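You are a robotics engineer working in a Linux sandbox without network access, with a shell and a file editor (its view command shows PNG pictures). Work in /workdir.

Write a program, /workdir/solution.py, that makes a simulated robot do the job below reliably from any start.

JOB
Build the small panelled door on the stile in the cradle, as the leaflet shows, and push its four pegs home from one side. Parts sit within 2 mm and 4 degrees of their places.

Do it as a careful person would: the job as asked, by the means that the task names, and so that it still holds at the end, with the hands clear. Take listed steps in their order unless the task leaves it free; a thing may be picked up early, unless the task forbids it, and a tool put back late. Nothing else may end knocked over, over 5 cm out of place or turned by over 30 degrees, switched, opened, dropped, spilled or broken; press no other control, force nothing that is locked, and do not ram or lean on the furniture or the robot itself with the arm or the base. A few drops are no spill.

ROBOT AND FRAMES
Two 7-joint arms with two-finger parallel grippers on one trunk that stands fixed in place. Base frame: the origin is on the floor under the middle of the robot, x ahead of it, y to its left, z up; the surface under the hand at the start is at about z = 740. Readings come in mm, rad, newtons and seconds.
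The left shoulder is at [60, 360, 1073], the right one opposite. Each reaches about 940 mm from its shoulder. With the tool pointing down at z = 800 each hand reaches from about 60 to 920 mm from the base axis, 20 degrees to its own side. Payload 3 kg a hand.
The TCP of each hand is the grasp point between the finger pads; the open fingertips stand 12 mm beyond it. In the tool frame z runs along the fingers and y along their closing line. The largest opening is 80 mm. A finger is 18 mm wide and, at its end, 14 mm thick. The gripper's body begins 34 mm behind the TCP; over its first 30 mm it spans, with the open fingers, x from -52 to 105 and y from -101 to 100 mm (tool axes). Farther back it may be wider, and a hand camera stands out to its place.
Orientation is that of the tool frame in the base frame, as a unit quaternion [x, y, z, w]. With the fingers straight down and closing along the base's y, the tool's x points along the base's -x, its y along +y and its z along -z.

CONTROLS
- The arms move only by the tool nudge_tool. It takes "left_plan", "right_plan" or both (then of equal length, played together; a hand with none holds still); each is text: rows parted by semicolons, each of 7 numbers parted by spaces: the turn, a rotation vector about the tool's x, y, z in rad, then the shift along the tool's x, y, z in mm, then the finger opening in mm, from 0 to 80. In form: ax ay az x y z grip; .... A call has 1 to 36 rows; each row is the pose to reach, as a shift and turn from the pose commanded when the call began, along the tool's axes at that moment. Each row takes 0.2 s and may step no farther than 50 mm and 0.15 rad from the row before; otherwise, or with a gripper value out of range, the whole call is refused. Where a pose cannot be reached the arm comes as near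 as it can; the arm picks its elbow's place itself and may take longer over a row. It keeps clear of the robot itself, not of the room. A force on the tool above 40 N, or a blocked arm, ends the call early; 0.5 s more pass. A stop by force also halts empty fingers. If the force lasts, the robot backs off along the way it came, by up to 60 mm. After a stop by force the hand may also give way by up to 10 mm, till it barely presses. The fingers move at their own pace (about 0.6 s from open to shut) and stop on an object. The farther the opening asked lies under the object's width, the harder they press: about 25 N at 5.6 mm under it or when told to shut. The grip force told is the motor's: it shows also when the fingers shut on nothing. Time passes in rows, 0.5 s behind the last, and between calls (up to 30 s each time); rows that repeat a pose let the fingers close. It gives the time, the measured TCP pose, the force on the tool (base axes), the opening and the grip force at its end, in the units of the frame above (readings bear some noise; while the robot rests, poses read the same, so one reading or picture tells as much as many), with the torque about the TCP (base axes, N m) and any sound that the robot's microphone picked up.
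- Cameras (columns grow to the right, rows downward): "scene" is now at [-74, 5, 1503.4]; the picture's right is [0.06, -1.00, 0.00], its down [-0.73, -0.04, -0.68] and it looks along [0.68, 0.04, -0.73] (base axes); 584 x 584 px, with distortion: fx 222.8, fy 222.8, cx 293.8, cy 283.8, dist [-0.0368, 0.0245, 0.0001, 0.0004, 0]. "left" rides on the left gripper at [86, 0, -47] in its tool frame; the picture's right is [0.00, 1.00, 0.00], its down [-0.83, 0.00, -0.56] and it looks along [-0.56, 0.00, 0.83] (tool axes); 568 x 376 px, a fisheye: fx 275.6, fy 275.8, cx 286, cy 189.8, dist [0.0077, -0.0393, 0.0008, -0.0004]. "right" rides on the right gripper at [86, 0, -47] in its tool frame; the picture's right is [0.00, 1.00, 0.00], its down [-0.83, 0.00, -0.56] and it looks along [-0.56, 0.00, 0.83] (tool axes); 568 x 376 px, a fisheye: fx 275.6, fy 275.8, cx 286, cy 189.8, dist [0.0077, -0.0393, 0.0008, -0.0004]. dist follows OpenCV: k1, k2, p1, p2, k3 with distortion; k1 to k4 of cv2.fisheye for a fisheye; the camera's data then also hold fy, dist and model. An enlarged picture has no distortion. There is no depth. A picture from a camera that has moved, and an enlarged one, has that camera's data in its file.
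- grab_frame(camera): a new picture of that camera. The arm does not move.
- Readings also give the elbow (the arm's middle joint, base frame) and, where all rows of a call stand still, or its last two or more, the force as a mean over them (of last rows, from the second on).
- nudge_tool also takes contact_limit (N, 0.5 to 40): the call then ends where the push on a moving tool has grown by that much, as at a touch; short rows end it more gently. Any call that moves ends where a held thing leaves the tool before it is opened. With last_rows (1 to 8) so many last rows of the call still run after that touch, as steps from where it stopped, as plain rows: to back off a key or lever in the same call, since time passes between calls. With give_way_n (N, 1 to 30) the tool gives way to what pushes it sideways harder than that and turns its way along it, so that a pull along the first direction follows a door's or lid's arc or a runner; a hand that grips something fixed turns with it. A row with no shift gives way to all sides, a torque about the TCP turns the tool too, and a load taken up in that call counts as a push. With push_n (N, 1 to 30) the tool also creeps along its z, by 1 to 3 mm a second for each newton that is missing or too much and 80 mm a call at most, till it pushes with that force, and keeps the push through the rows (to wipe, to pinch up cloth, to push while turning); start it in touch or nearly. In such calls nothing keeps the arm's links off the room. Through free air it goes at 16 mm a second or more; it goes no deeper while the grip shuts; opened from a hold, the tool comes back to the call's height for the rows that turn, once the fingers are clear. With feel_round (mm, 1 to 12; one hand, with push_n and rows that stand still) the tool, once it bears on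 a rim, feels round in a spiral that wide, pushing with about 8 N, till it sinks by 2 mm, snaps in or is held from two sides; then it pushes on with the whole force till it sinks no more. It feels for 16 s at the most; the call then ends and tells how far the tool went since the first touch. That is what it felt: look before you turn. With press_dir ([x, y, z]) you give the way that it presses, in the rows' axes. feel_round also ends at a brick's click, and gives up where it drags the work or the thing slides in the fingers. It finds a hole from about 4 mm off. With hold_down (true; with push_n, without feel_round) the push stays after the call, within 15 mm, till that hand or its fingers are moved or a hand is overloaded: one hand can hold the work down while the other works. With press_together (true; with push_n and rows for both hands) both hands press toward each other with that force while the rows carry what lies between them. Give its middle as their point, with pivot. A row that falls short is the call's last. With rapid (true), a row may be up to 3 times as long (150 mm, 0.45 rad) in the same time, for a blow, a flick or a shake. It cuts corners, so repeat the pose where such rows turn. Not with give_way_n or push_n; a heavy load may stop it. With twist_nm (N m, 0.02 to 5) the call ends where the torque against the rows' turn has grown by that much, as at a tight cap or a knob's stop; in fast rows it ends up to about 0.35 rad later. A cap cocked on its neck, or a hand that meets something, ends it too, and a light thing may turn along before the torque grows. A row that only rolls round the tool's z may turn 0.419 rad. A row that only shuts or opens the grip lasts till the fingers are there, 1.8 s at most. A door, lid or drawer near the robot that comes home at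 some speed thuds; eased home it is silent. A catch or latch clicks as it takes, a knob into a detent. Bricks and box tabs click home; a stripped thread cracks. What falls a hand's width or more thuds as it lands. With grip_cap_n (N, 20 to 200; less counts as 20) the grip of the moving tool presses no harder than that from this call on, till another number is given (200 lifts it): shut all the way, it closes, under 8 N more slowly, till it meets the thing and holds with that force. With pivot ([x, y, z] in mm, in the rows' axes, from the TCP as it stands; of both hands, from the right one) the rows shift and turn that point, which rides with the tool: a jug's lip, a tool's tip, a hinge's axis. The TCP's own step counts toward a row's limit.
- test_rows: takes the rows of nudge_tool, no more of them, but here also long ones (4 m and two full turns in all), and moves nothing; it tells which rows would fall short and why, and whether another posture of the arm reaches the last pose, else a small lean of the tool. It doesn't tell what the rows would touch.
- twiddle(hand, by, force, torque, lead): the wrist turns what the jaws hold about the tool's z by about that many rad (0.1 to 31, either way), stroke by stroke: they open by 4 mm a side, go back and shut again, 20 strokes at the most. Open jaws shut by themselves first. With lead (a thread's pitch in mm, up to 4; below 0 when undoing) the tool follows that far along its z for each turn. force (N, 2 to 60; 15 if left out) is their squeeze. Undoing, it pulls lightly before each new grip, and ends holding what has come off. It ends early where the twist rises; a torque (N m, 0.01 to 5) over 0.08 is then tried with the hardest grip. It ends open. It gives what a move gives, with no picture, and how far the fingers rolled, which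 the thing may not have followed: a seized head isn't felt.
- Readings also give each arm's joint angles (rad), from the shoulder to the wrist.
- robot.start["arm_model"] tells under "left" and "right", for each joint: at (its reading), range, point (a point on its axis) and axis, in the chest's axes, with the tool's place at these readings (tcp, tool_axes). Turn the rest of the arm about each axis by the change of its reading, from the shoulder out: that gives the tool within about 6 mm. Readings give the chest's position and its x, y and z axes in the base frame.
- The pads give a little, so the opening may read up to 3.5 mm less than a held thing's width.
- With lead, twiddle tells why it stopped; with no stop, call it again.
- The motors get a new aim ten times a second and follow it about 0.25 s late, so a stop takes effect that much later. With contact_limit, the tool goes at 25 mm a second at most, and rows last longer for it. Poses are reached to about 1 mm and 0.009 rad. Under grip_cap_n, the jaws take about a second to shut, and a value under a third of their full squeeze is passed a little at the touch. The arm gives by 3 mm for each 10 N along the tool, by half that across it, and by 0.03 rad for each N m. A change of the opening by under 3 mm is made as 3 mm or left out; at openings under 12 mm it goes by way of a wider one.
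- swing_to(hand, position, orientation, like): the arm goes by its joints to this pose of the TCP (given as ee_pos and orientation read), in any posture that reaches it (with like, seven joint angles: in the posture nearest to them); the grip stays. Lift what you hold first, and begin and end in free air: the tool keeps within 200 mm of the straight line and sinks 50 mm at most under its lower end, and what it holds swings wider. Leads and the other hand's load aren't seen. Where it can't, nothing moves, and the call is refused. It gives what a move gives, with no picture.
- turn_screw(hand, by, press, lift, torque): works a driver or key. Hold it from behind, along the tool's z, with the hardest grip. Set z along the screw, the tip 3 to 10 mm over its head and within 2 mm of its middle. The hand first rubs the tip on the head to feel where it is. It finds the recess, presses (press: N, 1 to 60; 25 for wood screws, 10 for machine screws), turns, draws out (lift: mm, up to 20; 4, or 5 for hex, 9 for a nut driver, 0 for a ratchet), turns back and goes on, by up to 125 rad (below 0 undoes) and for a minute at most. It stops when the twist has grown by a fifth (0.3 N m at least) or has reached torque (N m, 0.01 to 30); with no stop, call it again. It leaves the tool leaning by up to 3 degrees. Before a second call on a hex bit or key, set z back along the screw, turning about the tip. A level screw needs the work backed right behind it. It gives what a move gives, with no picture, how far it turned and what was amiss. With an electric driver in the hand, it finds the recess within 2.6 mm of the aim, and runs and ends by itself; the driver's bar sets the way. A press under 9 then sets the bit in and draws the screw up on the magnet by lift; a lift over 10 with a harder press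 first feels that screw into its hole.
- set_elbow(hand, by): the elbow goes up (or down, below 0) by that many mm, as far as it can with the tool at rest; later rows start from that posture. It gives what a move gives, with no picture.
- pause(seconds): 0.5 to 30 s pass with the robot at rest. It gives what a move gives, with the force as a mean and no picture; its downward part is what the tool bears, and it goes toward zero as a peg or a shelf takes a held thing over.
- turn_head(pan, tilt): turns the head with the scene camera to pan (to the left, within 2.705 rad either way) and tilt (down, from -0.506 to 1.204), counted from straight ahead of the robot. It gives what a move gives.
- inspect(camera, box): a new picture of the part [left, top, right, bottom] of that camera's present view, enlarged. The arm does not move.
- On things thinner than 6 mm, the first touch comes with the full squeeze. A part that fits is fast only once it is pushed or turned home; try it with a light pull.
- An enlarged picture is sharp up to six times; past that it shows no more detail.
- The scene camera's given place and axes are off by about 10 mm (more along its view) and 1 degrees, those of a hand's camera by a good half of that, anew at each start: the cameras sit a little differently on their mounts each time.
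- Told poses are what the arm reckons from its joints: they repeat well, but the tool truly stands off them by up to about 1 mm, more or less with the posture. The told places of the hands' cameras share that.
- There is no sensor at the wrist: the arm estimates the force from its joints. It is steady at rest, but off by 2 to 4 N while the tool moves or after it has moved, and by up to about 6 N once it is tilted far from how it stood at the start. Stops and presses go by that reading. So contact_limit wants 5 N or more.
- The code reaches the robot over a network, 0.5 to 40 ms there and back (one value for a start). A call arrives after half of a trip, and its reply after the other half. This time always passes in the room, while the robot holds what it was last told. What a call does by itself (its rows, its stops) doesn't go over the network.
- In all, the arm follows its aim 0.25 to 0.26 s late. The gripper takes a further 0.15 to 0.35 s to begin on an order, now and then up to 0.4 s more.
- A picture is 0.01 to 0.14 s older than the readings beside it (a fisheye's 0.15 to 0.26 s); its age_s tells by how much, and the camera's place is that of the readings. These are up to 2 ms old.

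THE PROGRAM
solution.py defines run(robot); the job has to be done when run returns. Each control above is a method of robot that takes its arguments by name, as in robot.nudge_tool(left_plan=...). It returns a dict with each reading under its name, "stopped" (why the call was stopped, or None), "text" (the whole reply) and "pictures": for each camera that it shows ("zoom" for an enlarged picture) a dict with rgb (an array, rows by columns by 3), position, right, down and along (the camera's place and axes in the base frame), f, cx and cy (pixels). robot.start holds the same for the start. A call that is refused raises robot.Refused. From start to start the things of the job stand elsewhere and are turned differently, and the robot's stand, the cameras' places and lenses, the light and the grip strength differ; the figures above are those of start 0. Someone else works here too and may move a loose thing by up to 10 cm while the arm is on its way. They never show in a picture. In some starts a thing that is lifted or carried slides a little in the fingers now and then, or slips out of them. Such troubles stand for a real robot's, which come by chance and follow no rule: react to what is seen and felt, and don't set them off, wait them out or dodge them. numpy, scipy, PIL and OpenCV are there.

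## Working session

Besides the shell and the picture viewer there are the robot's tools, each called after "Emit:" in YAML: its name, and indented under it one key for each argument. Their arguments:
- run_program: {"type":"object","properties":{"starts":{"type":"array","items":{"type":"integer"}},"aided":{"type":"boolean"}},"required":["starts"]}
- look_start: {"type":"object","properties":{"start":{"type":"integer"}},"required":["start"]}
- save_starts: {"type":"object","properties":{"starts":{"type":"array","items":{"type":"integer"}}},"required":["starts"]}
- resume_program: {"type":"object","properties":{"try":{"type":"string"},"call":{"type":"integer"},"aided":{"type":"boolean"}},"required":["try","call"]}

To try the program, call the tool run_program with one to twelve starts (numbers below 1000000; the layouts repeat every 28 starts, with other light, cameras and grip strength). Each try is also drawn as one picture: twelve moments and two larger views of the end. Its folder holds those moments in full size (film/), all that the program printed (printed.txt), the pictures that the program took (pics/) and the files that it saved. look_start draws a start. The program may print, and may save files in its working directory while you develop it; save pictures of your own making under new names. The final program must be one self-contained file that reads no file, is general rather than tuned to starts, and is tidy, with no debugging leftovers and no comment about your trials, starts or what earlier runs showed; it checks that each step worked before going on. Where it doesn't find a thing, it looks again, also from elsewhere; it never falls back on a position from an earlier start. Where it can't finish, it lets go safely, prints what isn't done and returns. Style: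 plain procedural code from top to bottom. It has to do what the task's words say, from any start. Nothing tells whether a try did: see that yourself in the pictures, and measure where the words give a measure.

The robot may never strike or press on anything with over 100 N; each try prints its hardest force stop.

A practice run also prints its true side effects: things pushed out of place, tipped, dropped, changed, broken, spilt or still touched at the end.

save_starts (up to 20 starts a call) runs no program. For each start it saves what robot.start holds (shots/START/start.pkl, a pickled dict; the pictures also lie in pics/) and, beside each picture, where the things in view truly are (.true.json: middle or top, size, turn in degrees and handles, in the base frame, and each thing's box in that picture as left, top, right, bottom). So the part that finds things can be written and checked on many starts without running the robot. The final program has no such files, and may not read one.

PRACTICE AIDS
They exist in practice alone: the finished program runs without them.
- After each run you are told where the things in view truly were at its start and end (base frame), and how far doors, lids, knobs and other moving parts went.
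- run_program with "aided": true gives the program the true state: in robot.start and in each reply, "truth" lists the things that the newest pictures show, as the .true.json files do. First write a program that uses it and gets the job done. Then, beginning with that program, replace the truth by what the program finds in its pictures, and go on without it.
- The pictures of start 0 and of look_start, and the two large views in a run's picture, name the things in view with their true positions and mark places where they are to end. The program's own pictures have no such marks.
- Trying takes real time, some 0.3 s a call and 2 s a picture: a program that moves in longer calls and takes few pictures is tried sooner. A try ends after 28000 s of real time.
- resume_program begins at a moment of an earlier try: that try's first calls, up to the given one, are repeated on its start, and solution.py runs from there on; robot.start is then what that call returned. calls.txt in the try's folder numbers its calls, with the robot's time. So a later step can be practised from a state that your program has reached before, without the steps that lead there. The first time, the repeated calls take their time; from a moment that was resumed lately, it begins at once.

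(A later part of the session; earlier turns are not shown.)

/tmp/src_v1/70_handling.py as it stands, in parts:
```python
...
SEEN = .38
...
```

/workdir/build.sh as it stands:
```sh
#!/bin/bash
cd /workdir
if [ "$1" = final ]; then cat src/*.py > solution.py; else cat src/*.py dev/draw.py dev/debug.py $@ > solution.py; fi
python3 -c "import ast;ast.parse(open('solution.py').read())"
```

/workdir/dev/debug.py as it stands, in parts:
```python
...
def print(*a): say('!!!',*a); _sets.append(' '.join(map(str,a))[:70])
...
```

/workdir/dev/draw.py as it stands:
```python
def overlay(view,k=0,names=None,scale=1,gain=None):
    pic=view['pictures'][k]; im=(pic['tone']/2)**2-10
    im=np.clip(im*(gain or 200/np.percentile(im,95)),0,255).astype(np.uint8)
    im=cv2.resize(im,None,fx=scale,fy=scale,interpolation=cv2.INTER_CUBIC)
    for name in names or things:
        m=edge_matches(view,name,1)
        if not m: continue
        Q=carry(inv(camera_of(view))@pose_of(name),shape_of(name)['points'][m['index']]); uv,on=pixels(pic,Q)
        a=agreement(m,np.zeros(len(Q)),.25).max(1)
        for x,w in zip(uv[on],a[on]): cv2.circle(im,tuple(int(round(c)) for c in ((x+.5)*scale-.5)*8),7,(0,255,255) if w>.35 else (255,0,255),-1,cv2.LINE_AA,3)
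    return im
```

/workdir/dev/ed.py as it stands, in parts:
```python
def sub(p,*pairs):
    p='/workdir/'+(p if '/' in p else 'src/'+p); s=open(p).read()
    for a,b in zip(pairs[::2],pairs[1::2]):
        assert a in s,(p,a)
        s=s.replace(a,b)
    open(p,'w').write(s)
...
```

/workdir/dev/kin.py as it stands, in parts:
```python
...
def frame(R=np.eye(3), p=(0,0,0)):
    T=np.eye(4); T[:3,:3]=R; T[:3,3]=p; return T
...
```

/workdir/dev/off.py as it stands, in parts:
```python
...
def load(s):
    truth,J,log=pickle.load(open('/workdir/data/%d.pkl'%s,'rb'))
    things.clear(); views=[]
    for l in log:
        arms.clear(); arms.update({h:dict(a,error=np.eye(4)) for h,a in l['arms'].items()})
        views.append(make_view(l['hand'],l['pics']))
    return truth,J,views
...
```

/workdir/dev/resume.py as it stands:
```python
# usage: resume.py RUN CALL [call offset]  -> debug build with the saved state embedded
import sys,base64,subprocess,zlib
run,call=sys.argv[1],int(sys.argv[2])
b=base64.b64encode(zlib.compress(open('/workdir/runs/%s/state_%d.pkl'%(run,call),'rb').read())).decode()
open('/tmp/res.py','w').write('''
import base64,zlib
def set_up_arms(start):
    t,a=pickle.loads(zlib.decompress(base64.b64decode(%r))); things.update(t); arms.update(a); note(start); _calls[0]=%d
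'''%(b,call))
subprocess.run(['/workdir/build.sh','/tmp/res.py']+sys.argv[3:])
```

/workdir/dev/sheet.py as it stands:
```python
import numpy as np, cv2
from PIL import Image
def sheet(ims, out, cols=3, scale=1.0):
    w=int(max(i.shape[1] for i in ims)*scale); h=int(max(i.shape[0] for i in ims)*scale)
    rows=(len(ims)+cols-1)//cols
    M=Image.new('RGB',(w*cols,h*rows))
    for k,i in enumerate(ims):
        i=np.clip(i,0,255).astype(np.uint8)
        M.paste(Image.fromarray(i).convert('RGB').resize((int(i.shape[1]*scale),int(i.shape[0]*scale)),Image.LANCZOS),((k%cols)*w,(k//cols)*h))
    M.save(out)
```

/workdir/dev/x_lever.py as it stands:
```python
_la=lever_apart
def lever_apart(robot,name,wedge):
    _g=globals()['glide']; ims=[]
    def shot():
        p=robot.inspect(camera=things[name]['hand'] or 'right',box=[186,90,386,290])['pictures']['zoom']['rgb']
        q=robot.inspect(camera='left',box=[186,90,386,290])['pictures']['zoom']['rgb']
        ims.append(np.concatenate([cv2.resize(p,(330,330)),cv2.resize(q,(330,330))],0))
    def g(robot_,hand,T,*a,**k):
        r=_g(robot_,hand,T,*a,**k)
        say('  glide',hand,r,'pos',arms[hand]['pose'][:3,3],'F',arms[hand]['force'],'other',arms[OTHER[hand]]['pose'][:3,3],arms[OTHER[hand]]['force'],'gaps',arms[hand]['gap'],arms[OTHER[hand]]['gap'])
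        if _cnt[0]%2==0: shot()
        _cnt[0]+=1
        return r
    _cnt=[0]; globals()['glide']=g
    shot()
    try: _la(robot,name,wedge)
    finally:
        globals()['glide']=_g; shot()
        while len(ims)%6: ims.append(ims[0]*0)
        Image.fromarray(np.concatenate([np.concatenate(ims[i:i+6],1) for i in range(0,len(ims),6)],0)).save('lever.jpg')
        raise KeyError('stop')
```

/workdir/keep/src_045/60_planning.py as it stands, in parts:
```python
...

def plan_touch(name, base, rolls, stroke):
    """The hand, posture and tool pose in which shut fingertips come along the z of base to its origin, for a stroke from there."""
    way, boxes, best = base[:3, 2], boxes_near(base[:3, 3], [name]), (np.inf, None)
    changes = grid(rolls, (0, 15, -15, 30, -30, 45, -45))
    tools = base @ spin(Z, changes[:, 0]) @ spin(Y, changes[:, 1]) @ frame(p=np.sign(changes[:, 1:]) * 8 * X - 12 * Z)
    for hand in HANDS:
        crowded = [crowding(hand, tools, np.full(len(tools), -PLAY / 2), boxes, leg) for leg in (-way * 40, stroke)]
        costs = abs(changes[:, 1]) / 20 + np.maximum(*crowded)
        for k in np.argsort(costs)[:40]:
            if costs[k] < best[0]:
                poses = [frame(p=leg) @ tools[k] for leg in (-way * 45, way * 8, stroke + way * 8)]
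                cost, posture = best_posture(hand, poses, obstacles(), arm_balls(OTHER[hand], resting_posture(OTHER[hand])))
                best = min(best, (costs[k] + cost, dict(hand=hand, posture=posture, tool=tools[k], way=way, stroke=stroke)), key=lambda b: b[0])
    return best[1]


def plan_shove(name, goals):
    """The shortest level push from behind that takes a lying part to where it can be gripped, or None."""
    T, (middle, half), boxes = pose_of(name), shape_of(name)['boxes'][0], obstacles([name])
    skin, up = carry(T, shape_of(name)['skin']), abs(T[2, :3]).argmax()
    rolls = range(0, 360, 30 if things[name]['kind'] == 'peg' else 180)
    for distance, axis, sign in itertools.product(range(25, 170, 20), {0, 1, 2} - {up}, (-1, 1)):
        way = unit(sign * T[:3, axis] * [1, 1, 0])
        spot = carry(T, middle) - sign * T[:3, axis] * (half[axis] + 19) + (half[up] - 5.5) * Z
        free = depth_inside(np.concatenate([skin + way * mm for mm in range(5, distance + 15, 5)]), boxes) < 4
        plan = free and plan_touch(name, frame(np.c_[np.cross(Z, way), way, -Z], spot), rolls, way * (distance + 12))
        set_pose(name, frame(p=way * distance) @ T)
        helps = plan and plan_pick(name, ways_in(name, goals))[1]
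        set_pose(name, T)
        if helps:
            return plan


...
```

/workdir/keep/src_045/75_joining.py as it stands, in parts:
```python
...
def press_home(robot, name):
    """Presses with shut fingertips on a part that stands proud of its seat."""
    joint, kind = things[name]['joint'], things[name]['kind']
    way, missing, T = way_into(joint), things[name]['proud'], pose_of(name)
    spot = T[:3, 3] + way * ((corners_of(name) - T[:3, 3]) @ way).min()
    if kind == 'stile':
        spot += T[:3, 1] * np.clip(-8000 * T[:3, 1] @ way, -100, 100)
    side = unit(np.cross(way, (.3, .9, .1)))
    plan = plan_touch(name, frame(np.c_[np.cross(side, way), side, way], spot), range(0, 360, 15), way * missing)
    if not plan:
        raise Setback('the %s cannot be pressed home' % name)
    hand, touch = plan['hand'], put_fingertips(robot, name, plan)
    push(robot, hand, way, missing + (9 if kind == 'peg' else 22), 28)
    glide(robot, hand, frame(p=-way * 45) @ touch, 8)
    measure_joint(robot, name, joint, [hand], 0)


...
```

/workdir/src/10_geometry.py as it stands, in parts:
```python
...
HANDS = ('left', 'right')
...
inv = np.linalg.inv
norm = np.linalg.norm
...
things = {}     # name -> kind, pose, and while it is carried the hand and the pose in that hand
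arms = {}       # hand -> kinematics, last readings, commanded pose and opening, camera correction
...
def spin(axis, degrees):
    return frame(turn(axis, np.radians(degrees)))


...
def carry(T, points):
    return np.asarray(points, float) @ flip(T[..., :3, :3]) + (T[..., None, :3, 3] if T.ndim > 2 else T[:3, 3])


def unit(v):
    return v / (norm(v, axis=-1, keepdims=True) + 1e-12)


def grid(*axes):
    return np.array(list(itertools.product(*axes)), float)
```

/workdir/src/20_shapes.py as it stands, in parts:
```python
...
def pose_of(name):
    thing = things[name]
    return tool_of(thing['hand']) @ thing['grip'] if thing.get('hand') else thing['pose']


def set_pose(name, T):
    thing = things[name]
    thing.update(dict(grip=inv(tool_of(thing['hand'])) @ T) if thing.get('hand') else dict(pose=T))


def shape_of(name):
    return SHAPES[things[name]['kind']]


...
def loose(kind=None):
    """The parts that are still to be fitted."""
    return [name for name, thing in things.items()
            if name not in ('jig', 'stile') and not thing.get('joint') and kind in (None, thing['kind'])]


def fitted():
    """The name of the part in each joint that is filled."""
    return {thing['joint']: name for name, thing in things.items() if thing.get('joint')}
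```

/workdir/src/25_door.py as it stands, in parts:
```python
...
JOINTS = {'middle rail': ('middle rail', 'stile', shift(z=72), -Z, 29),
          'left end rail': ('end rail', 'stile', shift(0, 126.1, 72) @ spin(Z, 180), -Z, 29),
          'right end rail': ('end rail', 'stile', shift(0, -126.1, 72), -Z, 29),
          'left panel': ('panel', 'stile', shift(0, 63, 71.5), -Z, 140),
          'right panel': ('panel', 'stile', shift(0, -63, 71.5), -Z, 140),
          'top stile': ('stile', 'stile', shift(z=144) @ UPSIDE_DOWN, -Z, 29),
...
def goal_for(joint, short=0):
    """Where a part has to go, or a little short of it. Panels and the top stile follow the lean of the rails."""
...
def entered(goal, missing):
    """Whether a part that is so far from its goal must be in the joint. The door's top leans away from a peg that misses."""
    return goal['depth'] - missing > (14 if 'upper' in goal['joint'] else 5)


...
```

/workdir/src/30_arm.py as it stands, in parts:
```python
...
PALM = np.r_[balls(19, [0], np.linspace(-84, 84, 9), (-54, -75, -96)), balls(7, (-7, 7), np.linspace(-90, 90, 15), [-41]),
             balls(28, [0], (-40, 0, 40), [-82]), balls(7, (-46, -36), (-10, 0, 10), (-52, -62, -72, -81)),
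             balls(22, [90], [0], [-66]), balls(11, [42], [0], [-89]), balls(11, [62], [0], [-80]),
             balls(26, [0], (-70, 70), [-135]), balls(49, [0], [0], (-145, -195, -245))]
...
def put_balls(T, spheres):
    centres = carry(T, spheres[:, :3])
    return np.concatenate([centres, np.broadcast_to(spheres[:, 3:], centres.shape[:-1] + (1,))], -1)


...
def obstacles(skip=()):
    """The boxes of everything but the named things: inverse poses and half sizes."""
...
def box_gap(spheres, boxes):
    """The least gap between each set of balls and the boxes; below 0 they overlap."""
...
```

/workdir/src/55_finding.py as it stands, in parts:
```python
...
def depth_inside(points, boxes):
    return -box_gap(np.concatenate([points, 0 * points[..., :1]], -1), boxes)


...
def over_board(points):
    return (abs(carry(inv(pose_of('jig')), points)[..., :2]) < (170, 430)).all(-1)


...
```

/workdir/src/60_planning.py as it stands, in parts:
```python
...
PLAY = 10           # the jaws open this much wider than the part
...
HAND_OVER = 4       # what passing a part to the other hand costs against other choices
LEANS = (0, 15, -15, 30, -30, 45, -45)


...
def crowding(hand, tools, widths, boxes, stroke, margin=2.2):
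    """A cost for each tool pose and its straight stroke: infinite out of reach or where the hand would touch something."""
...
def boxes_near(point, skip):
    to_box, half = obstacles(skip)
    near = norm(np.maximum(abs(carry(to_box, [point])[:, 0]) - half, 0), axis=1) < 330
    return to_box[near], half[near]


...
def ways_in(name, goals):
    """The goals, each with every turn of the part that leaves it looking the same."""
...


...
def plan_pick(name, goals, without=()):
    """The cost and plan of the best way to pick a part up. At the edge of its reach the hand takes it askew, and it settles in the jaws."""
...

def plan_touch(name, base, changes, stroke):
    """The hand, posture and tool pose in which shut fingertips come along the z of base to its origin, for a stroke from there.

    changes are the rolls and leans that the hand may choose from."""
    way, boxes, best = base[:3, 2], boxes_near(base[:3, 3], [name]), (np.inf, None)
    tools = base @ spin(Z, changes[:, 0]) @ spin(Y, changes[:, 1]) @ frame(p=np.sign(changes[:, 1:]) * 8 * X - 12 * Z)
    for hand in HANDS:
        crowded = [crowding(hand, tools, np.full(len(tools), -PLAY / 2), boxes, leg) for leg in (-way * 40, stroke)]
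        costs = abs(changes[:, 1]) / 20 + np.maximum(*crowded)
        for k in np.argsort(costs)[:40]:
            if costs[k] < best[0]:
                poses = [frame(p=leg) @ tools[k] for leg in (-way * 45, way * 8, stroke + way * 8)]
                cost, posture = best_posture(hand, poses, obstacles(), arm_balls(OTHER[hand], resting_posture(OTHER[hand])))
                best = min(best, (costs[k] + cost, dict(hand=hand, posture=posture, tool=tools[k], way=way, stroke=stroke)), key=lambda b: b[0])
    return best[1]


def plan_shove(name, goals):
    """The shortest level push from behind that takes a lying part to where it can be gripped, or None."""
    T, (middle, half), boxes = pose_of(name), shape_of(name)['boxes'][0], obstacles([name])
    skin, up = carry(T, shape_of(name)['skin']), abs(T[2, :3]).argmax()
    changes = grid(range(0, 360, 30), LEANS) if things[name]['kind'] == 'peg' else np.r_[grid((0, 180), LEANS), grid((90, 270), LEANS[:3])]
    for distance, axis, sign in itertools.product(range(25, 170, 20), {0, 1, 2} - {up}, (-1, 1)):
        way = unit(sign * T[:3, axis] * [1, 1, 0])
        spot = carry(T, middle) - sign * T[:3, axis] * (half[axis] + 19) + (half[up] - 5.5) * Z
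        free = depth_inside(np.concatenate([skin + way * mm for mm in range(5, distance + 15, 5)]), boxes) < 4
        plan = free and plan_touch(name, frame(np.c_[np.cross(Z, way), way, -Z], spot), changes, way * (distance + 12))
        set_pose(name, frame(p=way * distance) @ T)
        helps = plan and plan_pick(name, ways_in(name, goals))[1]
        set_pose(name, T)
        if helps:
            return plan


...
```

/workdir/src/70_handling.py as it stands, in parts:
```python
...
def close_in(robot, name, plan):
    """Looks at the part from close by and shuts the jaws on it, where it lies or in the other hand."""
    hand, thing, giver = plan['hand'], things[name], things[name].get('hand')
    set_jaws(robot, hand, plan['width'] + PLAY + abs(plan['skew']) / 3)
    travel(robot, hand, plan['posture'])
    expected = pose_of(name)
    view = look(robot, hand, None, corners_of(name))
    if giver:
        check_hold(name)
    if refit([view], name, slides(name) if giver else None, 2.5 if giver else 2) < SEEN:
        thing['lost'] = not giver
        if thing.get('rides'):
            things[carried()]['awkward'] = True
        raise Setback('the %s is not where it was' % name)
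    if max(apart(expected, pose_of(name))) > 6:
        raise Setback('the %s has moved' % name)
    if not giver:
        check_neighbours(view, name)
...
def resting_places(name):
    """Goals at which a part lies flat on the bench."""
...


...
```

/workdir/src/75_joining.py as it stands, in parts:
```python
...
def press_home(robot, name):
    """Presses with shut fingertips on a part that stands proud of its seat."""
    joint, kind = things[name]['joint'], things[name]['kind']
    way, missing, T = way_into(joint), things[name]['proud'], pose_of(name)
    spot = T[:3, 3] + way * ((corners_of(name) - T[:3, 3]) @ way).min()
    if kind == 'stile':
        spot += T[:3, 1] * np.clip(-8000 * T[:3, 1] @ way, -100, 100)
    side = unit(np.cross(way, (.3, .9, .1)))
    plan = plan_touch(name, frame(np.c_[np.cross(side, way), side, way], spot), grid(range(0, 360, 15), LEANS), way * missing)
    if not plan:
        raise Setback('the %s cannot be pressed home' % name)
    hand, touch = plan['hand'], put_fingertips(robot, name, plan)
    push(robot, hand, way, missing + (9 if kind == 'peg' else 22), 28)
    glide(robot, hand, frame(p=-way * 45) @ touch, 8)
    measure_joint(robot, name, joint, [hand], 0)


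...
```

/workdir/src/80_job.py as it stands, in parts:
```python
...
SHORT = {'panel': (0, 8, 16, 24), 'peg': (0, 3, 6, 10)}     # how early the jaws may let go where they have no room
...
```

```bash
cd /workdir; sed -n '25,90p;150,160p' runs/047_start27/log.txt | grep -v votes| cut -c1-260
```

```text
[ 395 269] !!! the rail 3 sticks to another rail
[ 395 269] --- step
[ 397 270]  gap left 25.6
[ 397 270] put aside rail 2
[ 422 278]  refit v5 rail 3 score 0.84 n [197] moved [ 0.5 -0.6  0.9  0.1 -0.4 -0.5] at [622.7  11.  844.7] views [0.67] [1.1] gap 25.6
[ 422 278] take rail 2 end rail right w 26.0 skew 0 tcp in part [-5.12  0.   70.12] z [ 0.05  0.85 -0.52] from left
[ 433 284]  refit v6 rail 2 score 0.84 n [292] moved [-0.7  1.2  0.3 -1.5  0.2 -0.6] at [597.8  -7.9 930. ] views [0.62] [1.] gap 25.6
[ 441 288]  gap right 25.6
[ 476 305]  push right asked 35.0 went 11.6 limit 12 False F [-0.3  3.  -6.1]
[ 502 321]    TEXT nudge_tool stopped in row 2 (right hand): the force on the tool passed its limit at 40 N (the readings are from after the stop); the commanded pose is now the measured one
[ 511 323]    TEXT nudge_tool stopped in row 19 (left hand): the held thing left the tool; the commanded pose is now the measured one
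[ 511 323]  push right asked 35.0 went 29.5 limit 12 False F [-0.5  2.  -3.5]
[ 575 351]  push right asked 35.0 went 34.3 limit 12 True F [ 4.3  2.6 -7.9]
[ 579 353]  lever forces [1, 2, 5, 5, 9, 12, 15, 18, 20, 22, 25, 28, 30, 35, 37, 5, 7, 3, 4, 5, 6, 9, 13, 15, 18, 22, 24, 25, 28, 29, 34, 36, 5, 12, 4, 3, 4, 4, 3, 3, 3, 3, 3, 2, 1, 3, 4, 6, 2, 3, 4, 2, 2, 2, 4, 2, 6, 10, 16, 20, 28, 2, 9, 6] gaps [12.9, 25.6]
[ 579 353] !!! the rails would not come apart
[ 579 353] --- step
[ 580 354]  gap right 25.6
[ 580 354] put aside rail 3
[ 600 361]  refit v7 rail 2 score 0.68 n [241] moved [ 0.8  0.2  4.6 -0.1 -0.3  0.6] at [ 598.3 -114.6 1010.6] views [0.55] [1.1] gap 25.6
[ 600 361] take rail 3 middle rail left w 26.0 skew 0 tcp in part [  6.   0. -68.] z [ 0.87 -0.27 -0.4 ] from right
[ 613 368]  refit v8 rail 3 score 0.44 n [452] moved [ 1.5  0.5 -2.1 10.2 -1.1 -1.7] at [599.  -12.9 931.4] views [0.51] [1.2] gap 25.6
[ 613 368] !!! the rail 3 has moved
[ 613 368] --- step
[ 614 369]  gap right 25.6
[ 614 369] put aside rail 3
[ 639 379]  refit v9 rail 2 score 0.72 n [241] moved [-0.1 -0.2  0.8 -0.1 -0.1  0.7] at [ 623.9  -64.4 1043.9] views [0.55] [0.5] gap 25.6
[ 639 379] take rail 3 middle rail left w 26.0 skew 0 tcp in part [  6.   0. -68.] z [ 0.93 -0.22 -0.3 ] from right
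[ 652 387]  refit v10 rail 3 score 0.35 n [292] moved [ 0.  0. -0. -0. -0.  0.] at [601.2  -8.  930.4] views [0.53] [0.2] gap 25.6
[ 652 387] !!! the rail 3 is not where it was
[ 652 387] --- step
[ 653 388]  gap right 25.6
[ 653 388] set down right
[ 673 396]  push right asked 51.0 went 51.1 limit 10 True F [-0.7  0.  -0.1]
[ 675 398] --- step
[ 727 427]  pick_out rail 2 0.75 [ 523.63 -330.86  752.  ]
[ 728 427] --- step
[ 787 458]  pick_out rail 3 0.51 
[ 850 488]  pick_out rail 3 0.51 
[ 914 518]  pick_out rail 3 0.38 
[ 972 549]  pick_out rail 3 0.79 [590.45 -26.45 759.78]
[ 972 549] --- step
[ 972 549] put aside top stile
[ 984 550] take top stile stile left w 22.0 skew 0 tcp in part [  0.    25.78 -10.9 ] z [-0.   -0.26 -0.97] from None
[ 989 556]  refit v11 top stile score 0.58 n [254] moved [ 0.5  1.2 -1.3 -2.3 -2.3 -0. ] at [671.4  -9.2 774.3] views [0.68] [0.7]
[ 994 559]  gap left 0.0
[ 997 561] !!! the jaws did not close on the top stile
[ 997 561] --- step
[ 997 561] put aside top stile
[ 998 561] take top stile stile left w 22.0 skew 0 tcp in part [  0.    25.78 -10.9 ] z [ 0.04 -0.22 -0.97] from None
[1003 567]  refit v12 top stile score 0.19 n [256] moved [-0.   0.2 -0.   0.  -0.   0. ] at [671.5  -9.  774.3] views [0.64] [1.]
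[1003 567] !!! the top stile is not where it was
[1003 567] --- step
[1051 600]  pick_out top stile 0.83 [699.63 -10.23 763.93]
[1051 600] --- step
[1064 601] take rail 3 middle rail left w 40.0 skew 0 tcp in part [-5.  0. -0.] z [ 0.15  0.   -0.99] from None
[1070 607]  refit v13 rail 3 score 0.89 n [283] moved [-0.7 -0.   0.  -0.  -0.5  0. ] at [590.4 -26.4 760.3] views [0.72] [0.9]
[1076 611]  gap left 39.5
[1083 615]  refit v14 rail 3 score 0.85 n [258] moved [-0.1  0.2 -0.4  0.   0.2 -0.3] at [590.8 -26.6 820.3] views [0.49] [0.4] gap 39.5
[1090 619] insert rail 3 middle rail left short 0 z [ 1.   -0.01  0.  ]
[1537 897]  refit v39 far panel score 0.66 n [213, 489] moved [ 0.6  0.2 -0.1  0.2  0.1  0.5] at [ 790.4   42.7 1043.1] views [0.7  0.68] [1.3 0.3] gap 13.7
[1549 906]  refit v40 far panel score 0.68 n [214, 497] moved [-0.2  0.1 -0.5  0.1 -0.1  0.1] at [ 790.6   41.4 1013.3] views [0.67 0.68] [1.5 0.4] gap 13.7
[1582 910]  push left asked 148.2 went 144.3 limit 8 True F [-2.8  0.3  7.3]
[1594 920]  refit v41 far panel score 0.66 n [88, 348] moved [ 0.6 -0.3 -0.5  0.3 -0.7  0.4] at [791.4  41.7 868.8] views [0.68 0.66] [1.1 1. ]
[1594 920] SEATED far panel left panel [0.16 1.04 0.73] jig [790.67 -20.9  740.95   0.11]
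[1594 920] --- step
[1597 920] !!! there is no grip on the stile
[1597 920] --- step
[1656 955]  pick_out top stile 0.83 [700.41 -10.42 764.17]
[1657 955] --- step
```

```bash
cd /workdir; python3 dev/resume.py 046_start27 119 dev/x_lever.py && echo built; tail -3 solution.py
```

```text
built
        while len(ims)%6: ims.append(ims[0]*0)
        Image.fromarray(np.concatenate([np.concatenate(ims[i:i+6],1) for i in range(0,len(ims),6)],0)).save('lever.jpg')
        raise KeyError('stop')
```

Emit:
resume_program:
  try: "046_start27"
  call: 119

```text
start 27: the program ran to its end; ended at 180 s after 20 calls; force stops 0; side effects: panel door rail1 is still touched; panel door mid is still touched; picture: runs/048_start27/film.png
truly, at the start (base frame, mm): end rail middle [773.0, 323.0, 785.0], turned 1.0 degrees; end rail middle [837.0, 265.0, 763.0], turned 14.0 degrees; middle rail middle [794.0, 344.0, 763.0], turned -24.0 degrees; raised panel middle [820.0, -310.0, 812.0], turned -90.0 degrees; raised panel middle [895.0, -310.0, 812.0], turned -90.0 degrees; grooved stile middle [672.0, -10.0, 772.0], turned -90.0 degrees; door peg middle [723.0, -255.0, 792.0], turned -90.0 degrees; door peg middle [723.0, -295.0, 792.0], turned -90.0 degrees; door peg middle [723.0, -335.0, 792.0], turned -90.0 degrees; door peg middle [723.0, -375.0, 792.0], turned -90.0 degrees; grooved stile middle [790.0, -20.0, 796.0], turned -90.0 degrees; door jig board middle [790.0, -20.0, 772.0], turned -90.0 degrees
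truly, at the end (base frame, mm): end rail middle [525.0, 339.0, 751.0], turned -120.0 degrees; end rail middle [586.0, -26.0, 1018.0], turned 20.0 degrees; middle rail middle [602.0, -7.0, 930.0], turned 7.0 degrees; raised panel middle [820.0, -310.0, 812.0], turned -90.0 degrees; raised panel middle [895.0, -310.0, 812.0], turned -90.0 degrees; grooved stile middle [672.0, -10.0, 772.0], turned -90.0 degrees; grooved stile middle [790.0, -20.0, 796.0], turned -90.0 degrees; door jig board middle [790.0, -20.0, 772.0], turned -90.0 degrees
fitted 0 proud [] [" in lever_apart\n    raise KeyError('stop')\nKeyError: 'stop'\n"] 1
```

```bash
cd /workdir; cat > dev/t20.py <<'E'
exec(open('/workdir/dev/off.py').read())
t,a=pickle.load(open('/workdir/runs/047_start27/state_955.pkl','rb')); things.update(t); arms.update(a)
name='top stile'; goals=[goal_for('top stile',0)]
T, (middle, half), boxes = pose_of(name), shape_of(name)['boxes'][0], obstacles([name])
print(T,middle,half)
skin, up = carry(T, shape_of(name)['skin']), abs(T[2, :3]).argmax()
for distance, axis, sign in itertools.product(range(25, 170, 40), {0, 1, 2} - {up}, (-1, 1)):
    way = unit(sign * T[:3, axis] * [1, 1, 0])
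    spot = carry(T, middle) - sign * T[:3, axis] * (half[axis] + 19) + (half[up] - 5.5) * Z
    d=depth_inside(np.concatenate([skin + way * mm for mm in range(5, distance + 15, 5)]), boxes)
    plan = [bool(plan_touch(name, frame(np.c_[np.cross(Z, way), way, -Z], spot), c, way * (distance + 12))) for c in (grid((0,180),LEANS),grid((90,270),LEANS[:3]),grid((90,270),LEANS))]
    set_pose(name, frame(p=way * distance) @ T)
    helps = plan_pick(name, ways_in(name, goals))[0]
    set_pose(name, T)
    print(distance,way,spot,'depth',d,'touch',plan,'helps',helps)
E
python3 dev/t20.py
```

```text
[[ -0.     0.02   1.   700.42]
 [ -0.    -1.     0.02 -10.42]
 [  1.    -0.     0.   764.15]
 [  0.     0.     0.     1.  ]] [0. 0. 0.] [ 11. 150.  20.]
25 [-0.02  1.    0.  ] [ 703.51 -179.39  769.52] depth -0.057800293 touch [True, False, False] helps inf
25 [ 0.02 -1.   -0.  ] [697.33 158.56 769.78] depth -0.072509766 touch [True, False, True] helps inf
25 [-1.   -0.02 -0.  ] [739.41  -9.7  769.72] depth -0.0602417 touch [False, False, True] helps 6.765358108430094
25 [1.   0.02 0.  ] [661.43 -11.13 769.58] depth -0.072143555 touch [False, True, True] helps inf
65 [-0.02  1.    0.  ] [ 703.51 -179.39  769.52] depth 4.480591 touch [True, False, False] helps 6.772062247067758
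65 [ 0.02 -1.   -0.  ] [697.33 158.56 769.78] depth -0.072509766 touch [True, False, False] helps inf
65 [-1.   -0.02 -0.  ] [739.41  -9.7  769.72] depth -0.05279541 touch [False, False, True] helps 5.108405779656928
65 [1.   0.02 0.  ] [661.43 -11.13 769.58] depth 9.738342 touch [False, False, True] helps inf
105 [-0.02  1.    0.  ] [ 703.51 -179.39  769.52] depth 4.480591 touch [True, False, False] helps 6.064815618859896
105 [ 0.02 -1.   -0.  ] [697.33 158.56 769.78] depth 4.0018063 touch [True, False, False] helps inf
105 [-1.   -0.02 -0.  ] [739.41  -9.7  769.72] depth -0.05279541 touch [False, False, True] helps 5.108496310469357
105 [1.   0.02 0.  ] [661.43 -11.13 769.58] depth 9.738342 touch [False, False, False] helps inf
145 [-0.02  1.    0.  ] [ 703.51 -179.39  769.52] depth 4.480591 touch [True, False, False] helps 5.207436881183272
145 [ 0.02 -1.   -0.  ] [697.33 158.56 769.78] depth 4.673254 touch [True, False, False] helps inf
145 [-1.   -0.02 -0.  ] [739.41  -9.7  769.72] depth -0.05279541 touch [False, False, True] helps 4.672014680600575
145 [1.   0.02 0.  ] [661.43 -11.13 769.58] depth 9.738342 touch [False, False, False] helps inf
```

```bash
cd /workdir; cut -c1-220 runs/048_start27/log.txt | head -50
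```

```text
[  49 119] --- step
[  51 120]  gap left 25.6
[  51 120] put aside rail 3
[  84 125]  refit v1 rail 2 score 0.81 n [147] moved [ 0.2  0.4 -0.1 -0.1 -0.2  0.4] at [ 585.9  -25.5 1018.4] views [0.26] [0.5] gap 25.6
[  84 125]  votes {'rail 1': ('end', [-145.0, 0.0, -157.0]), 'rail 2': ('end', [-92.0, 0.0, -47.0]), 'rail 3': ('mid', [0.0, -21.0, -17.0])}
[  84 125] take rail 3 middle rail right w 26.0 skew 0 tcp in part [  5.9    0.   -68.78] z [-0.18  0.98  0.02] from left
[  97 131]  refit v2 rail 3 score 0.84 n [286] moved [ 1.1 -0.2  0.8  1.1  0.3 -0.2] at [602.1  -7.2 931.5] views [0.63] [1.] gap 25.6
[ 106 135]  gap right 25.6
[ 108 137]  lever forces [] gaps [25.6, 25.6]
[ 108 137]  lever forces [] gaps [25.6, 25.6]
[ 108 137]  lever forces [] gaps [25.6, 25.6]
[ 108 137]  lever forces [] gaps [25.6, 25.6]
[ 108 137]  lever forces [] gaps [25.6, 25.6]
[ 108 137]  lever forces [] gaps [25.6, 25.6]
[ 108 137]  lever forces [] gaps [25.6, 25.6]
[ 108 137]  lever forces [] gaps [25.6, 25.6]
[ 108 137]  lever forces [] gaps [25.6, 25.6]
[ 108 137]  lever forces [] gaps [25.6, 25.6]
[ 108 137]  lever forces [] gaps [25.6, 25.6]
[ 108 137]  lever forces [] gaps [25.6, 25.6]
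[ 108 137]  lever forces [] gaps [25.6, 25.6]
[ 108 137]  lever forces [] gaps [25.6, 25.6]
[ 108 137]  lever forces [] gaps [25.6, 25.6]
[ 108 137]  lever forces [] gaps [25.6, 25.6]
[ 108 137]  lever forces [] gaps [25.6, 25.6]
[ 108 137]  lever forces [] gaps [25.6, 25.6]
[ 108 137]  lever forces [] gaps [25.6, 25.6]
[ 108 137]  lever forces [] gaps [25.6, 25.6]
[ 108 137]  lever forces [] gaps [25.6, 25.6]
[ 108 137]  lever forces [] gaps [25.6, 25.6]
[ 108 137]  lever forces [] gaps [25.6, 25.6]
[ 108 137]  lever forces [] gaps [25.6, 25.6]
[ 108 137]  lever forces [] gaps [25.6, 25.6]
[ 108 137]  lever forces [] gaps [25.6, 25.6]
[ 108 137]  lever forces [] gaps [25.6, 25.6]
[ 108 137]  lever forces [] gaps [25.6, 25.6]
[ 108 137]  lever forces [] gaps [25.6, 25.6]
[ 108 137]  lever forces [] gaps [25.6, 25.6]
[ 108 137]  lever forces [] gaps [25.6, 25.6]
[ 108 137]  lever forces [] gaps [25.6, 25.6]
[ 108 137]  lever forces [] gaps [25.6, 25.6]
[ 108 137]  lever forces [] gaps [25.6, 25.6]
[ 108 137]  lever forces [] gaps [25.6, 25.6]
[ 108 137]  lever forces [] gaps [25.6, 25.6]
[ 108 137]  lever forces [] gaps [25.6, 25.6]
[ 108 137]  lever forces [] gaps [25.6, 25.6]
[ 108 137]  lever forces [] gaps [25.6, 25.6]
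[ 108 137]  lever forces [] gaps [25.6, 25.6]
[ 108 137]  lever forces [] gaps [25.6, 25.6]
[ 108 137]  lever forces [] gaps [25.6, 25.6]
```

```bash
cd /workdir; sed -i 's/_la\b/_lb/g' dev/x_lever.py; python3 dev/resume.py 046_start27 119 dev/x_lever.py && echo built; grep -c "_lb" solution.py
```

```text
built
2
```

Emit:
resume_program:
  try: "046_start27"
  call: 119

```text
start 27: the program ran to its end; ended at 201 s after 48 calls; force stops 0; side effects: panel door rail1 is still touched; panel door mid is still touched; picture: runs/049_start27/film.png
truly, at the start (base frame, mm): end rail middle [773.0, 323.0, 785.0], turned 1.0 degrees; end rail middle [837.0, 265.0, 763.0], turned 14.0 degrees; middle rail middle [794.0, 344.0, 763.0], turned -24.0 degrees; raised panel middle [820.0, -310.0, 812.0], turned -90.0 degrees; raised panel middle [895.0, -310.0, 812.0], turned -90.0 degrees; grooved stile middle [672.0, -10.0, 772.0], turned -90.0 degrees; door peg middle [723.0, -255.0, 792.0], turned -90.0 degrees; door peg middle [723.0, -295.0, 792.0], turned -90.0 degrees; door peg middle [723.0, -335.0, 792.0], turned -90.0 degrees; door peg middle [723.0, -375.0, 792.0], turned -90.0 degrees; grooved stile middle [790.0, -20.0, 796.0], turned -90.0 degrees; door jig board middle [790.0, -20.0, 772.0], turned -90.0 degrees
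truly, at the end (base frame, mm): end rail middle [525.0, 339.0, 751.0], turned -120.0 degrees; end rail middle [586.0, -26.0, 1021.0], turned 21.0 degrees; middle rail middle [598.0, -8.0, 894.0], turned 13.0 degrees; raised panel middle [820.0, -310.0, 812.0], turned -90.0 degrees; raised panel middle [895.0, -310.0, 812.0], turned -90.0 degrees; grooved stile middle [672.0, -10.0, 772.0], turned -90.0 degrees; grooved stile middle [790.0, -20.0, 796.0], turned -90.0 degrees; door jig board middle [790.0, -20.0, 772.0], turned -90.0 degrees
fitted 0 proud [] [" in lever_apart\n    raise KeyError('stop')\nKeyError: 'stop'\n"] 1
```

```bash
cd /workdir; cut -c1-200 runs/049_start27/log.txt | sed -n 9,32p
```

```text
[  59 138]   glide right True pos [550.2 -40.3 964.3] F [ 2.2  1.6 -3.9] other [ 554.4  -37.5 1081.2] [-1.9 -3.9  5.1] gaps 25.8 25.6
[  63 141]   glide right True pos [550.8 -40.4 967.2] F [ 2.7  1.7 -5.5] other [ 554.3  -37.4 1081.3] [-2.2 -3.   4.7] gaps 25.6 25.6
[  65 142]   glide right True pos [551.2 -40.4 970.4] F [ 1.5  0.7 -8. ] other [ 554.9  -37.2 1082.8] [-0.6 -3.1  8.6] gaps 25.6 25.6
[  69 145]   glide right True pos [551.3 -40.5 973.7] F [  0.8   0.8 -12. ] other [ 555.8  -36.8 1085.1] [ 1.  -1.8 13.2] gaps 25.6 25.6
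[  72 146]   glide right True pos [551.6 -40.8 976.2] F [  0.4   0.7 -15.5] other [ 556.2  -37.  1086.8] [ 0.5 -3.2 17.3] gaps 25.6 25.6
[  76 149]   glide right True pos [551.6 -40.3 979. ] F [ -1.9   0.  -17.7] other [ 556.8  -36.4 1087.9] [ 1.5 -1.9 18.7] gaps 25.8 25.6
[  78 150]   glide right True pos [551.5 -40.9 981.5] F [ -1.4   1.  -19.8] other [ 556.8  -36.9 1089.3] [ 2.7 -3.1 20.6] gaps 25.8 25.8
[  81 153]   glide right True pos [551.7 -40.4 985.7] F [ -3.7   1.  -19.3] other [ 557.4  -36.8 1088.9] [ 4.2 -4.1 20.9] gaps 26.2 25.5
[  83 154]   glide right True pos [552.3 -40.1 988.4] F [ -4.    0.8 -22.3] other [ 557.4  -36.5 1090.3] [ 4.  -2.5 22.8] gaps 26.2 25.5
[  86 157]   glide right True pos [552.6 -40.  990. ] F [ -4.1   1.7 -22.7] other [ 557.3  -36.7 1090.4] [ 3.5 -2.  24.2] gaps 26.0 25.5
[  88 158]   glide right True pos [552.9 -39.9 991.9] F [ -3.1   2.6 -22.8] other [ 556.9  -37.1 1090.6] [ 3.4 -4.6 23.1] gaps 25.8 25.5
[  92 161]   glide right True pos [553.  -39.7 998.6] F [-1.9 -1.1 -8.7] other [ 556.4  -36.3 1083.8] [ 2.5 -2.8  9.6] gaps 25.8 26.0
[  99 162]   glide right True pos [551.  -40.2 964.1] F [ 0.5  2.3 -3.2] other [ 554.6  -37.3 1080.8] [-1.5 -3.2  5. ] gaps 25.8 25.5
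[ 111 165]   glide right True pos [549.6 -41.4 929.1] F [ 1.4  1.5 -2.6] other [ 554.7  -37.2 1080.8] [-1.7 -3.7  4.7] gaps 25.8 25.5
[ 111 165]  push right asked 35.0 went 35.0 limit 12 True F [ 1.4  1.5 -2.6]
[ 111 165]  lever forces [5, 6, 8, 12, 16, 18, 20, 20, 23, 23, 23, 9, 4, 3] gaps [25.5, 25.8]
[ 113 167] Traceback (most recent call last):
  File "solution.py", line 2111, in run
    try: _run(Spy(robot))
         ~~~~^^^^^^^^^^^^
  File "solution.py", line 2032, in run
    if not next_step(robot):
           ~~~~~~~~~^^^^^^^
  File "solution.py", line 2066, in g
```

View /workdir/runs/049_start27/lever.jpg

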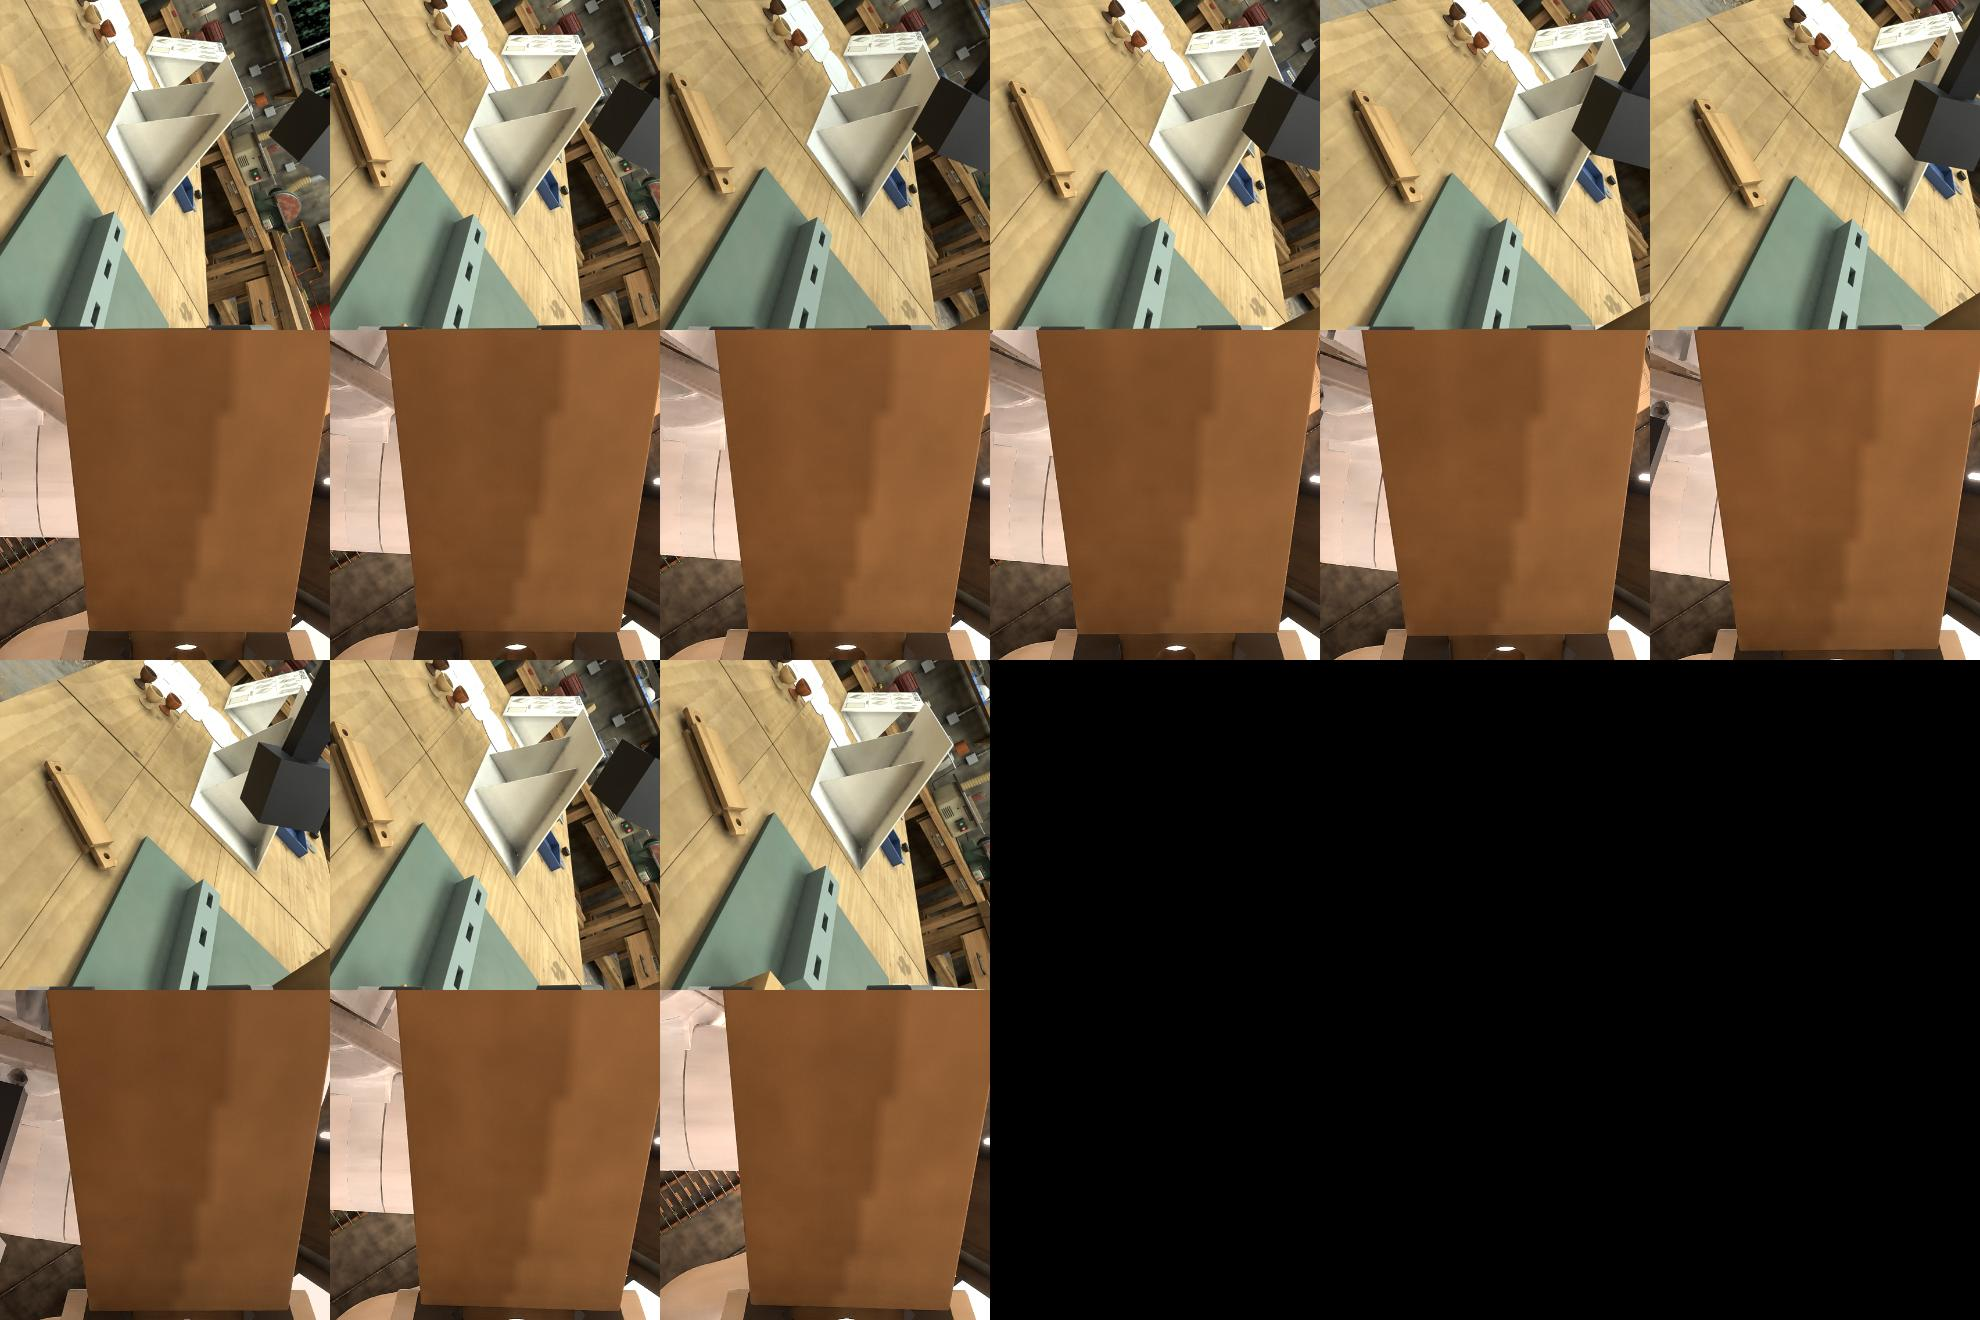

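```bash
cd /workdir; cat > /tmp/e.py <<'E'
exec(open('/workdir/dev/ed.py').read())
sub('70_handling.py','''2.5 if giver else 2) < SEEN:''','''2.5 if giver else 2) < SEEN + .15 * bool(thing.get('rides')):''')
sub('60_planning.py',
'''    changes = grid(range(0, 360, 30), LEANS) if things[name]['kind'] == 'peg' else np.r_[grid((0, 180), LEANS), grid((90, 270), LEANS[:3])]
''','''    rolls = range(0, 360, 30 if things[name]['kind'] == 'peg' else 90)
''',
'''spot), changes, way * (distance + 12))''','''spot), rolls, way * (distance + 12))''',
'''def plan_touch(name, base, changes, stroke):
    """The hand, posture and tool pose in which shut fingertips come along the z of base to its origin, for a stroke from there.

    changes are the rolls and leans that the hand may choose from."""
    way, boxes, best = base[:3, 2], boxes_near(base[:3, 3], [name]), (np.inf, None)
''','''def plan_touch(name, base, rolls, stroke):
    """The hand, posture and tool pose in which shut fingertips come along the z of base to its origin, for a stroke from there."""
    way, boxes, best = base[:3, 2], boxes_near(base[:3, 3], [name]), (np.inf, None)
    changes = grid(rolls, (0, 15, -15, 30, -30, 45, -45))
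''',
'''LEANS = (0, 15, -15, 30, -30, 45, -45)
''','',
'''    for hand in HANDS:
        crowded = [crowding(hand, tools, np.full(len(tools), -PLAY / 2), boxes, leg) for leg in (-way * 40, stroke)]
        costs = abs(changes[:, 1]) / 20 + np.maximum(*crowded)
''','''    rides_up = tools[:, :3, 2] @ (stroke - way * (way @ stroke)) > .3 * norm(stroke)
    unfit = rides_up | (box_gap(put_balls(tools, PALM), obstacles(set(things) - {name})) < 3)
    for hand in HANDS:
        crowded = [crowding(hand, tools, np.full(len(tools), -PLAY / 2), boxes, leg) for leg in (-way * 40, stroke)]
        costs = np.where(unfit, np.inf, abs(changes[:, 1]) / 20 + np.maximum(*crowded))
''')
sub('75_joining.py','''spot), grid(range(0, 360, 15), LEANS), way * missing)''','''spot), range(0, 360, 15), way * missing)''')
E
python3 /tmp/e.py; sed -n 290,296p runs/047_start27/calls.txt | cut -c1-120; python3 dev/resume.py 047_start27 269 dev/x_lever.py && echo built; nproc
cat > dev/t22.py <<'E'
exec(open('/workdir/dev/off.py').read())
from multiprocessing import Pool
ST={'stile':('046_start27/state_624','top stile'),'panel':('046_start27/state_520',None),'end rail':('046_start27/state_407',None),'peg':('046_start27/state_788',None)}
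def one(a):
    kind,seed=a; rng=np.random.default_rng(seed)
    things.clear(); t,ar=pickle.load(open('/workdir/runs/%s.pkl'%ST[kind][0],'rb')); things.update(t); arms.update(ar)
    name=loose(kind)[0]; J=pose_of('jig')
    while 1:
        p=carry(J,(rng.uniform(-250,110),rng.uniform(-300,300)*(.6 if kind=='stile' else 1),0))
        R=spin(Z,rng.normal(0,25)+180*rng.integers(2) if kind=='stile' else rng.uniform(0,360))@spin(Y,0 if kind=='peg' else rng.choice([-90,90]))
        h={'peg':6.5,'panel':7}.get(kind,11)
        T=frame(p=p+(h+12*bool(over_board(p)))*Z)@R
        set_pose(name,T)
        if depth_inside(carry(T,shape_of(name)['skin']),obstacles([name]))<1.5: break
    goals = [goal_for(joint, short) for joint in JOINTS for short in SHORT.get(kind, [0]) if JOINTS[joint][0] == kind and joint not in fitted() and entered(goal_for(joint, short), 2)]
    t0=time.time(); aside=resting_places(name) if kind=='peg' else []
    r='pick' if plan_pick(name,ways_in(name,goals))[1] else 'aside' if aside and plan_pick(name,ways_in(name,aside))[1] else 'shove' if plan_shove(name,goals+aside[:12]) else 'NONE'
    return kind,r,np.round(carry(inv(J),T[:3,3])).tolist(),round(np.degrees(np.arctan2(*T[:2,1][::-1]))),round(time.time()-t0)
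if __name__=='__main__':
    with Pool(4) as P: R=P.map(one,[(k,s) for k in sys.argv[2:] for s in range(int(sys.argv[1]))],1)
    for k in sys.argv[2:]:
        print(k,{w:sum(r[:2]==(k,w) for r in R) for w in ('pick','aside','shove','NONE')},'max t',max(r[4] for r in R if r[0]==k)); print('  ',[r[2:4] for r in R if r[:2]==(k,'NONE')])
E
OMP_NUM_THREADS=1 timeout 560 python3 dev/t22.py 24 stile "end rail" panel
```

```text
290 423.7 s nudge_tool
291 424.7 s pause
292 424.8 s inspect
293 424.8 s inspect
294 427.2 s nudge_tool
295 433.3 s swing_to
296 434.6 s swing_to
built
2
stile {'pick': 19, 'aside': 0, 'shove': 0, 'NONE': 5} max t 6
   [([61.0, 15.0, 23.0], 100), ([64.0, 16.0, 23.0], 96), ([105.0, 48.0, 23.0], -65), ([-44.0, -127.0, 23.0], 103), ([95.0, 63.0, 23.0], -75)]
end rail {'pick': 17, 'aside': 0, 'shove': 1, 'NONE': 6} max t 17
   [([-56.0, -102.0, 23.0], 14), ([89.0, 99.0, 23.0], 138), ([105.0, 80.0, 23.0], -27), ([-66.0, 98.0, 23.0], -171), ([49.0, -83.0, 23.0], -17), ([99.0, 38.0, 23.0], -38)]
panel {'pick': 0, 'aside': 0, 'shove': 0, 'NONE': 24} max t 12
   [([43.0, 248.0, 19.0], -52), ([58.0, 217.0, 19.0], 46), ([-143.0, 256.0, 19.0], 12), ([100.0, -121.0, 19.0], -157), ([104.0, -78.0, 19.0], 79), ([-234.0, -271.0, 7.0], 90), ([105.0, 80.0, 19.0], -27), ([-142.0, 224.0, 19.0], 92), ([-157.0, -189.0, 19.0], 160), ([104.0, 171.0, 19.0], -156), ([48.0, 260.0, 19.0], 142), ([109.0, -24.0, 19.0], -21), ([-160.0, 268.0, 19.0], 158), ([61.0, 213.0, 19.0], 22), ([-227.0, 88.0, 7.0], -5), ([101.0, 165.0, 19.0], 43), ([95.0, 291.0, 19.0], -31), ([-248.0, -193.0, 7.0], 149), ([-242.0, -219.0, 7.0], 1), ([85.0, -169.0, 19.0], 72), ([105.0, 116.0, 19.0], -108), ([93.0, -96.0, 19.0], -111), ([89.0, 129.0, 19.0], -10), ([-245.0, 197.0, 7.0], -179)]
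```

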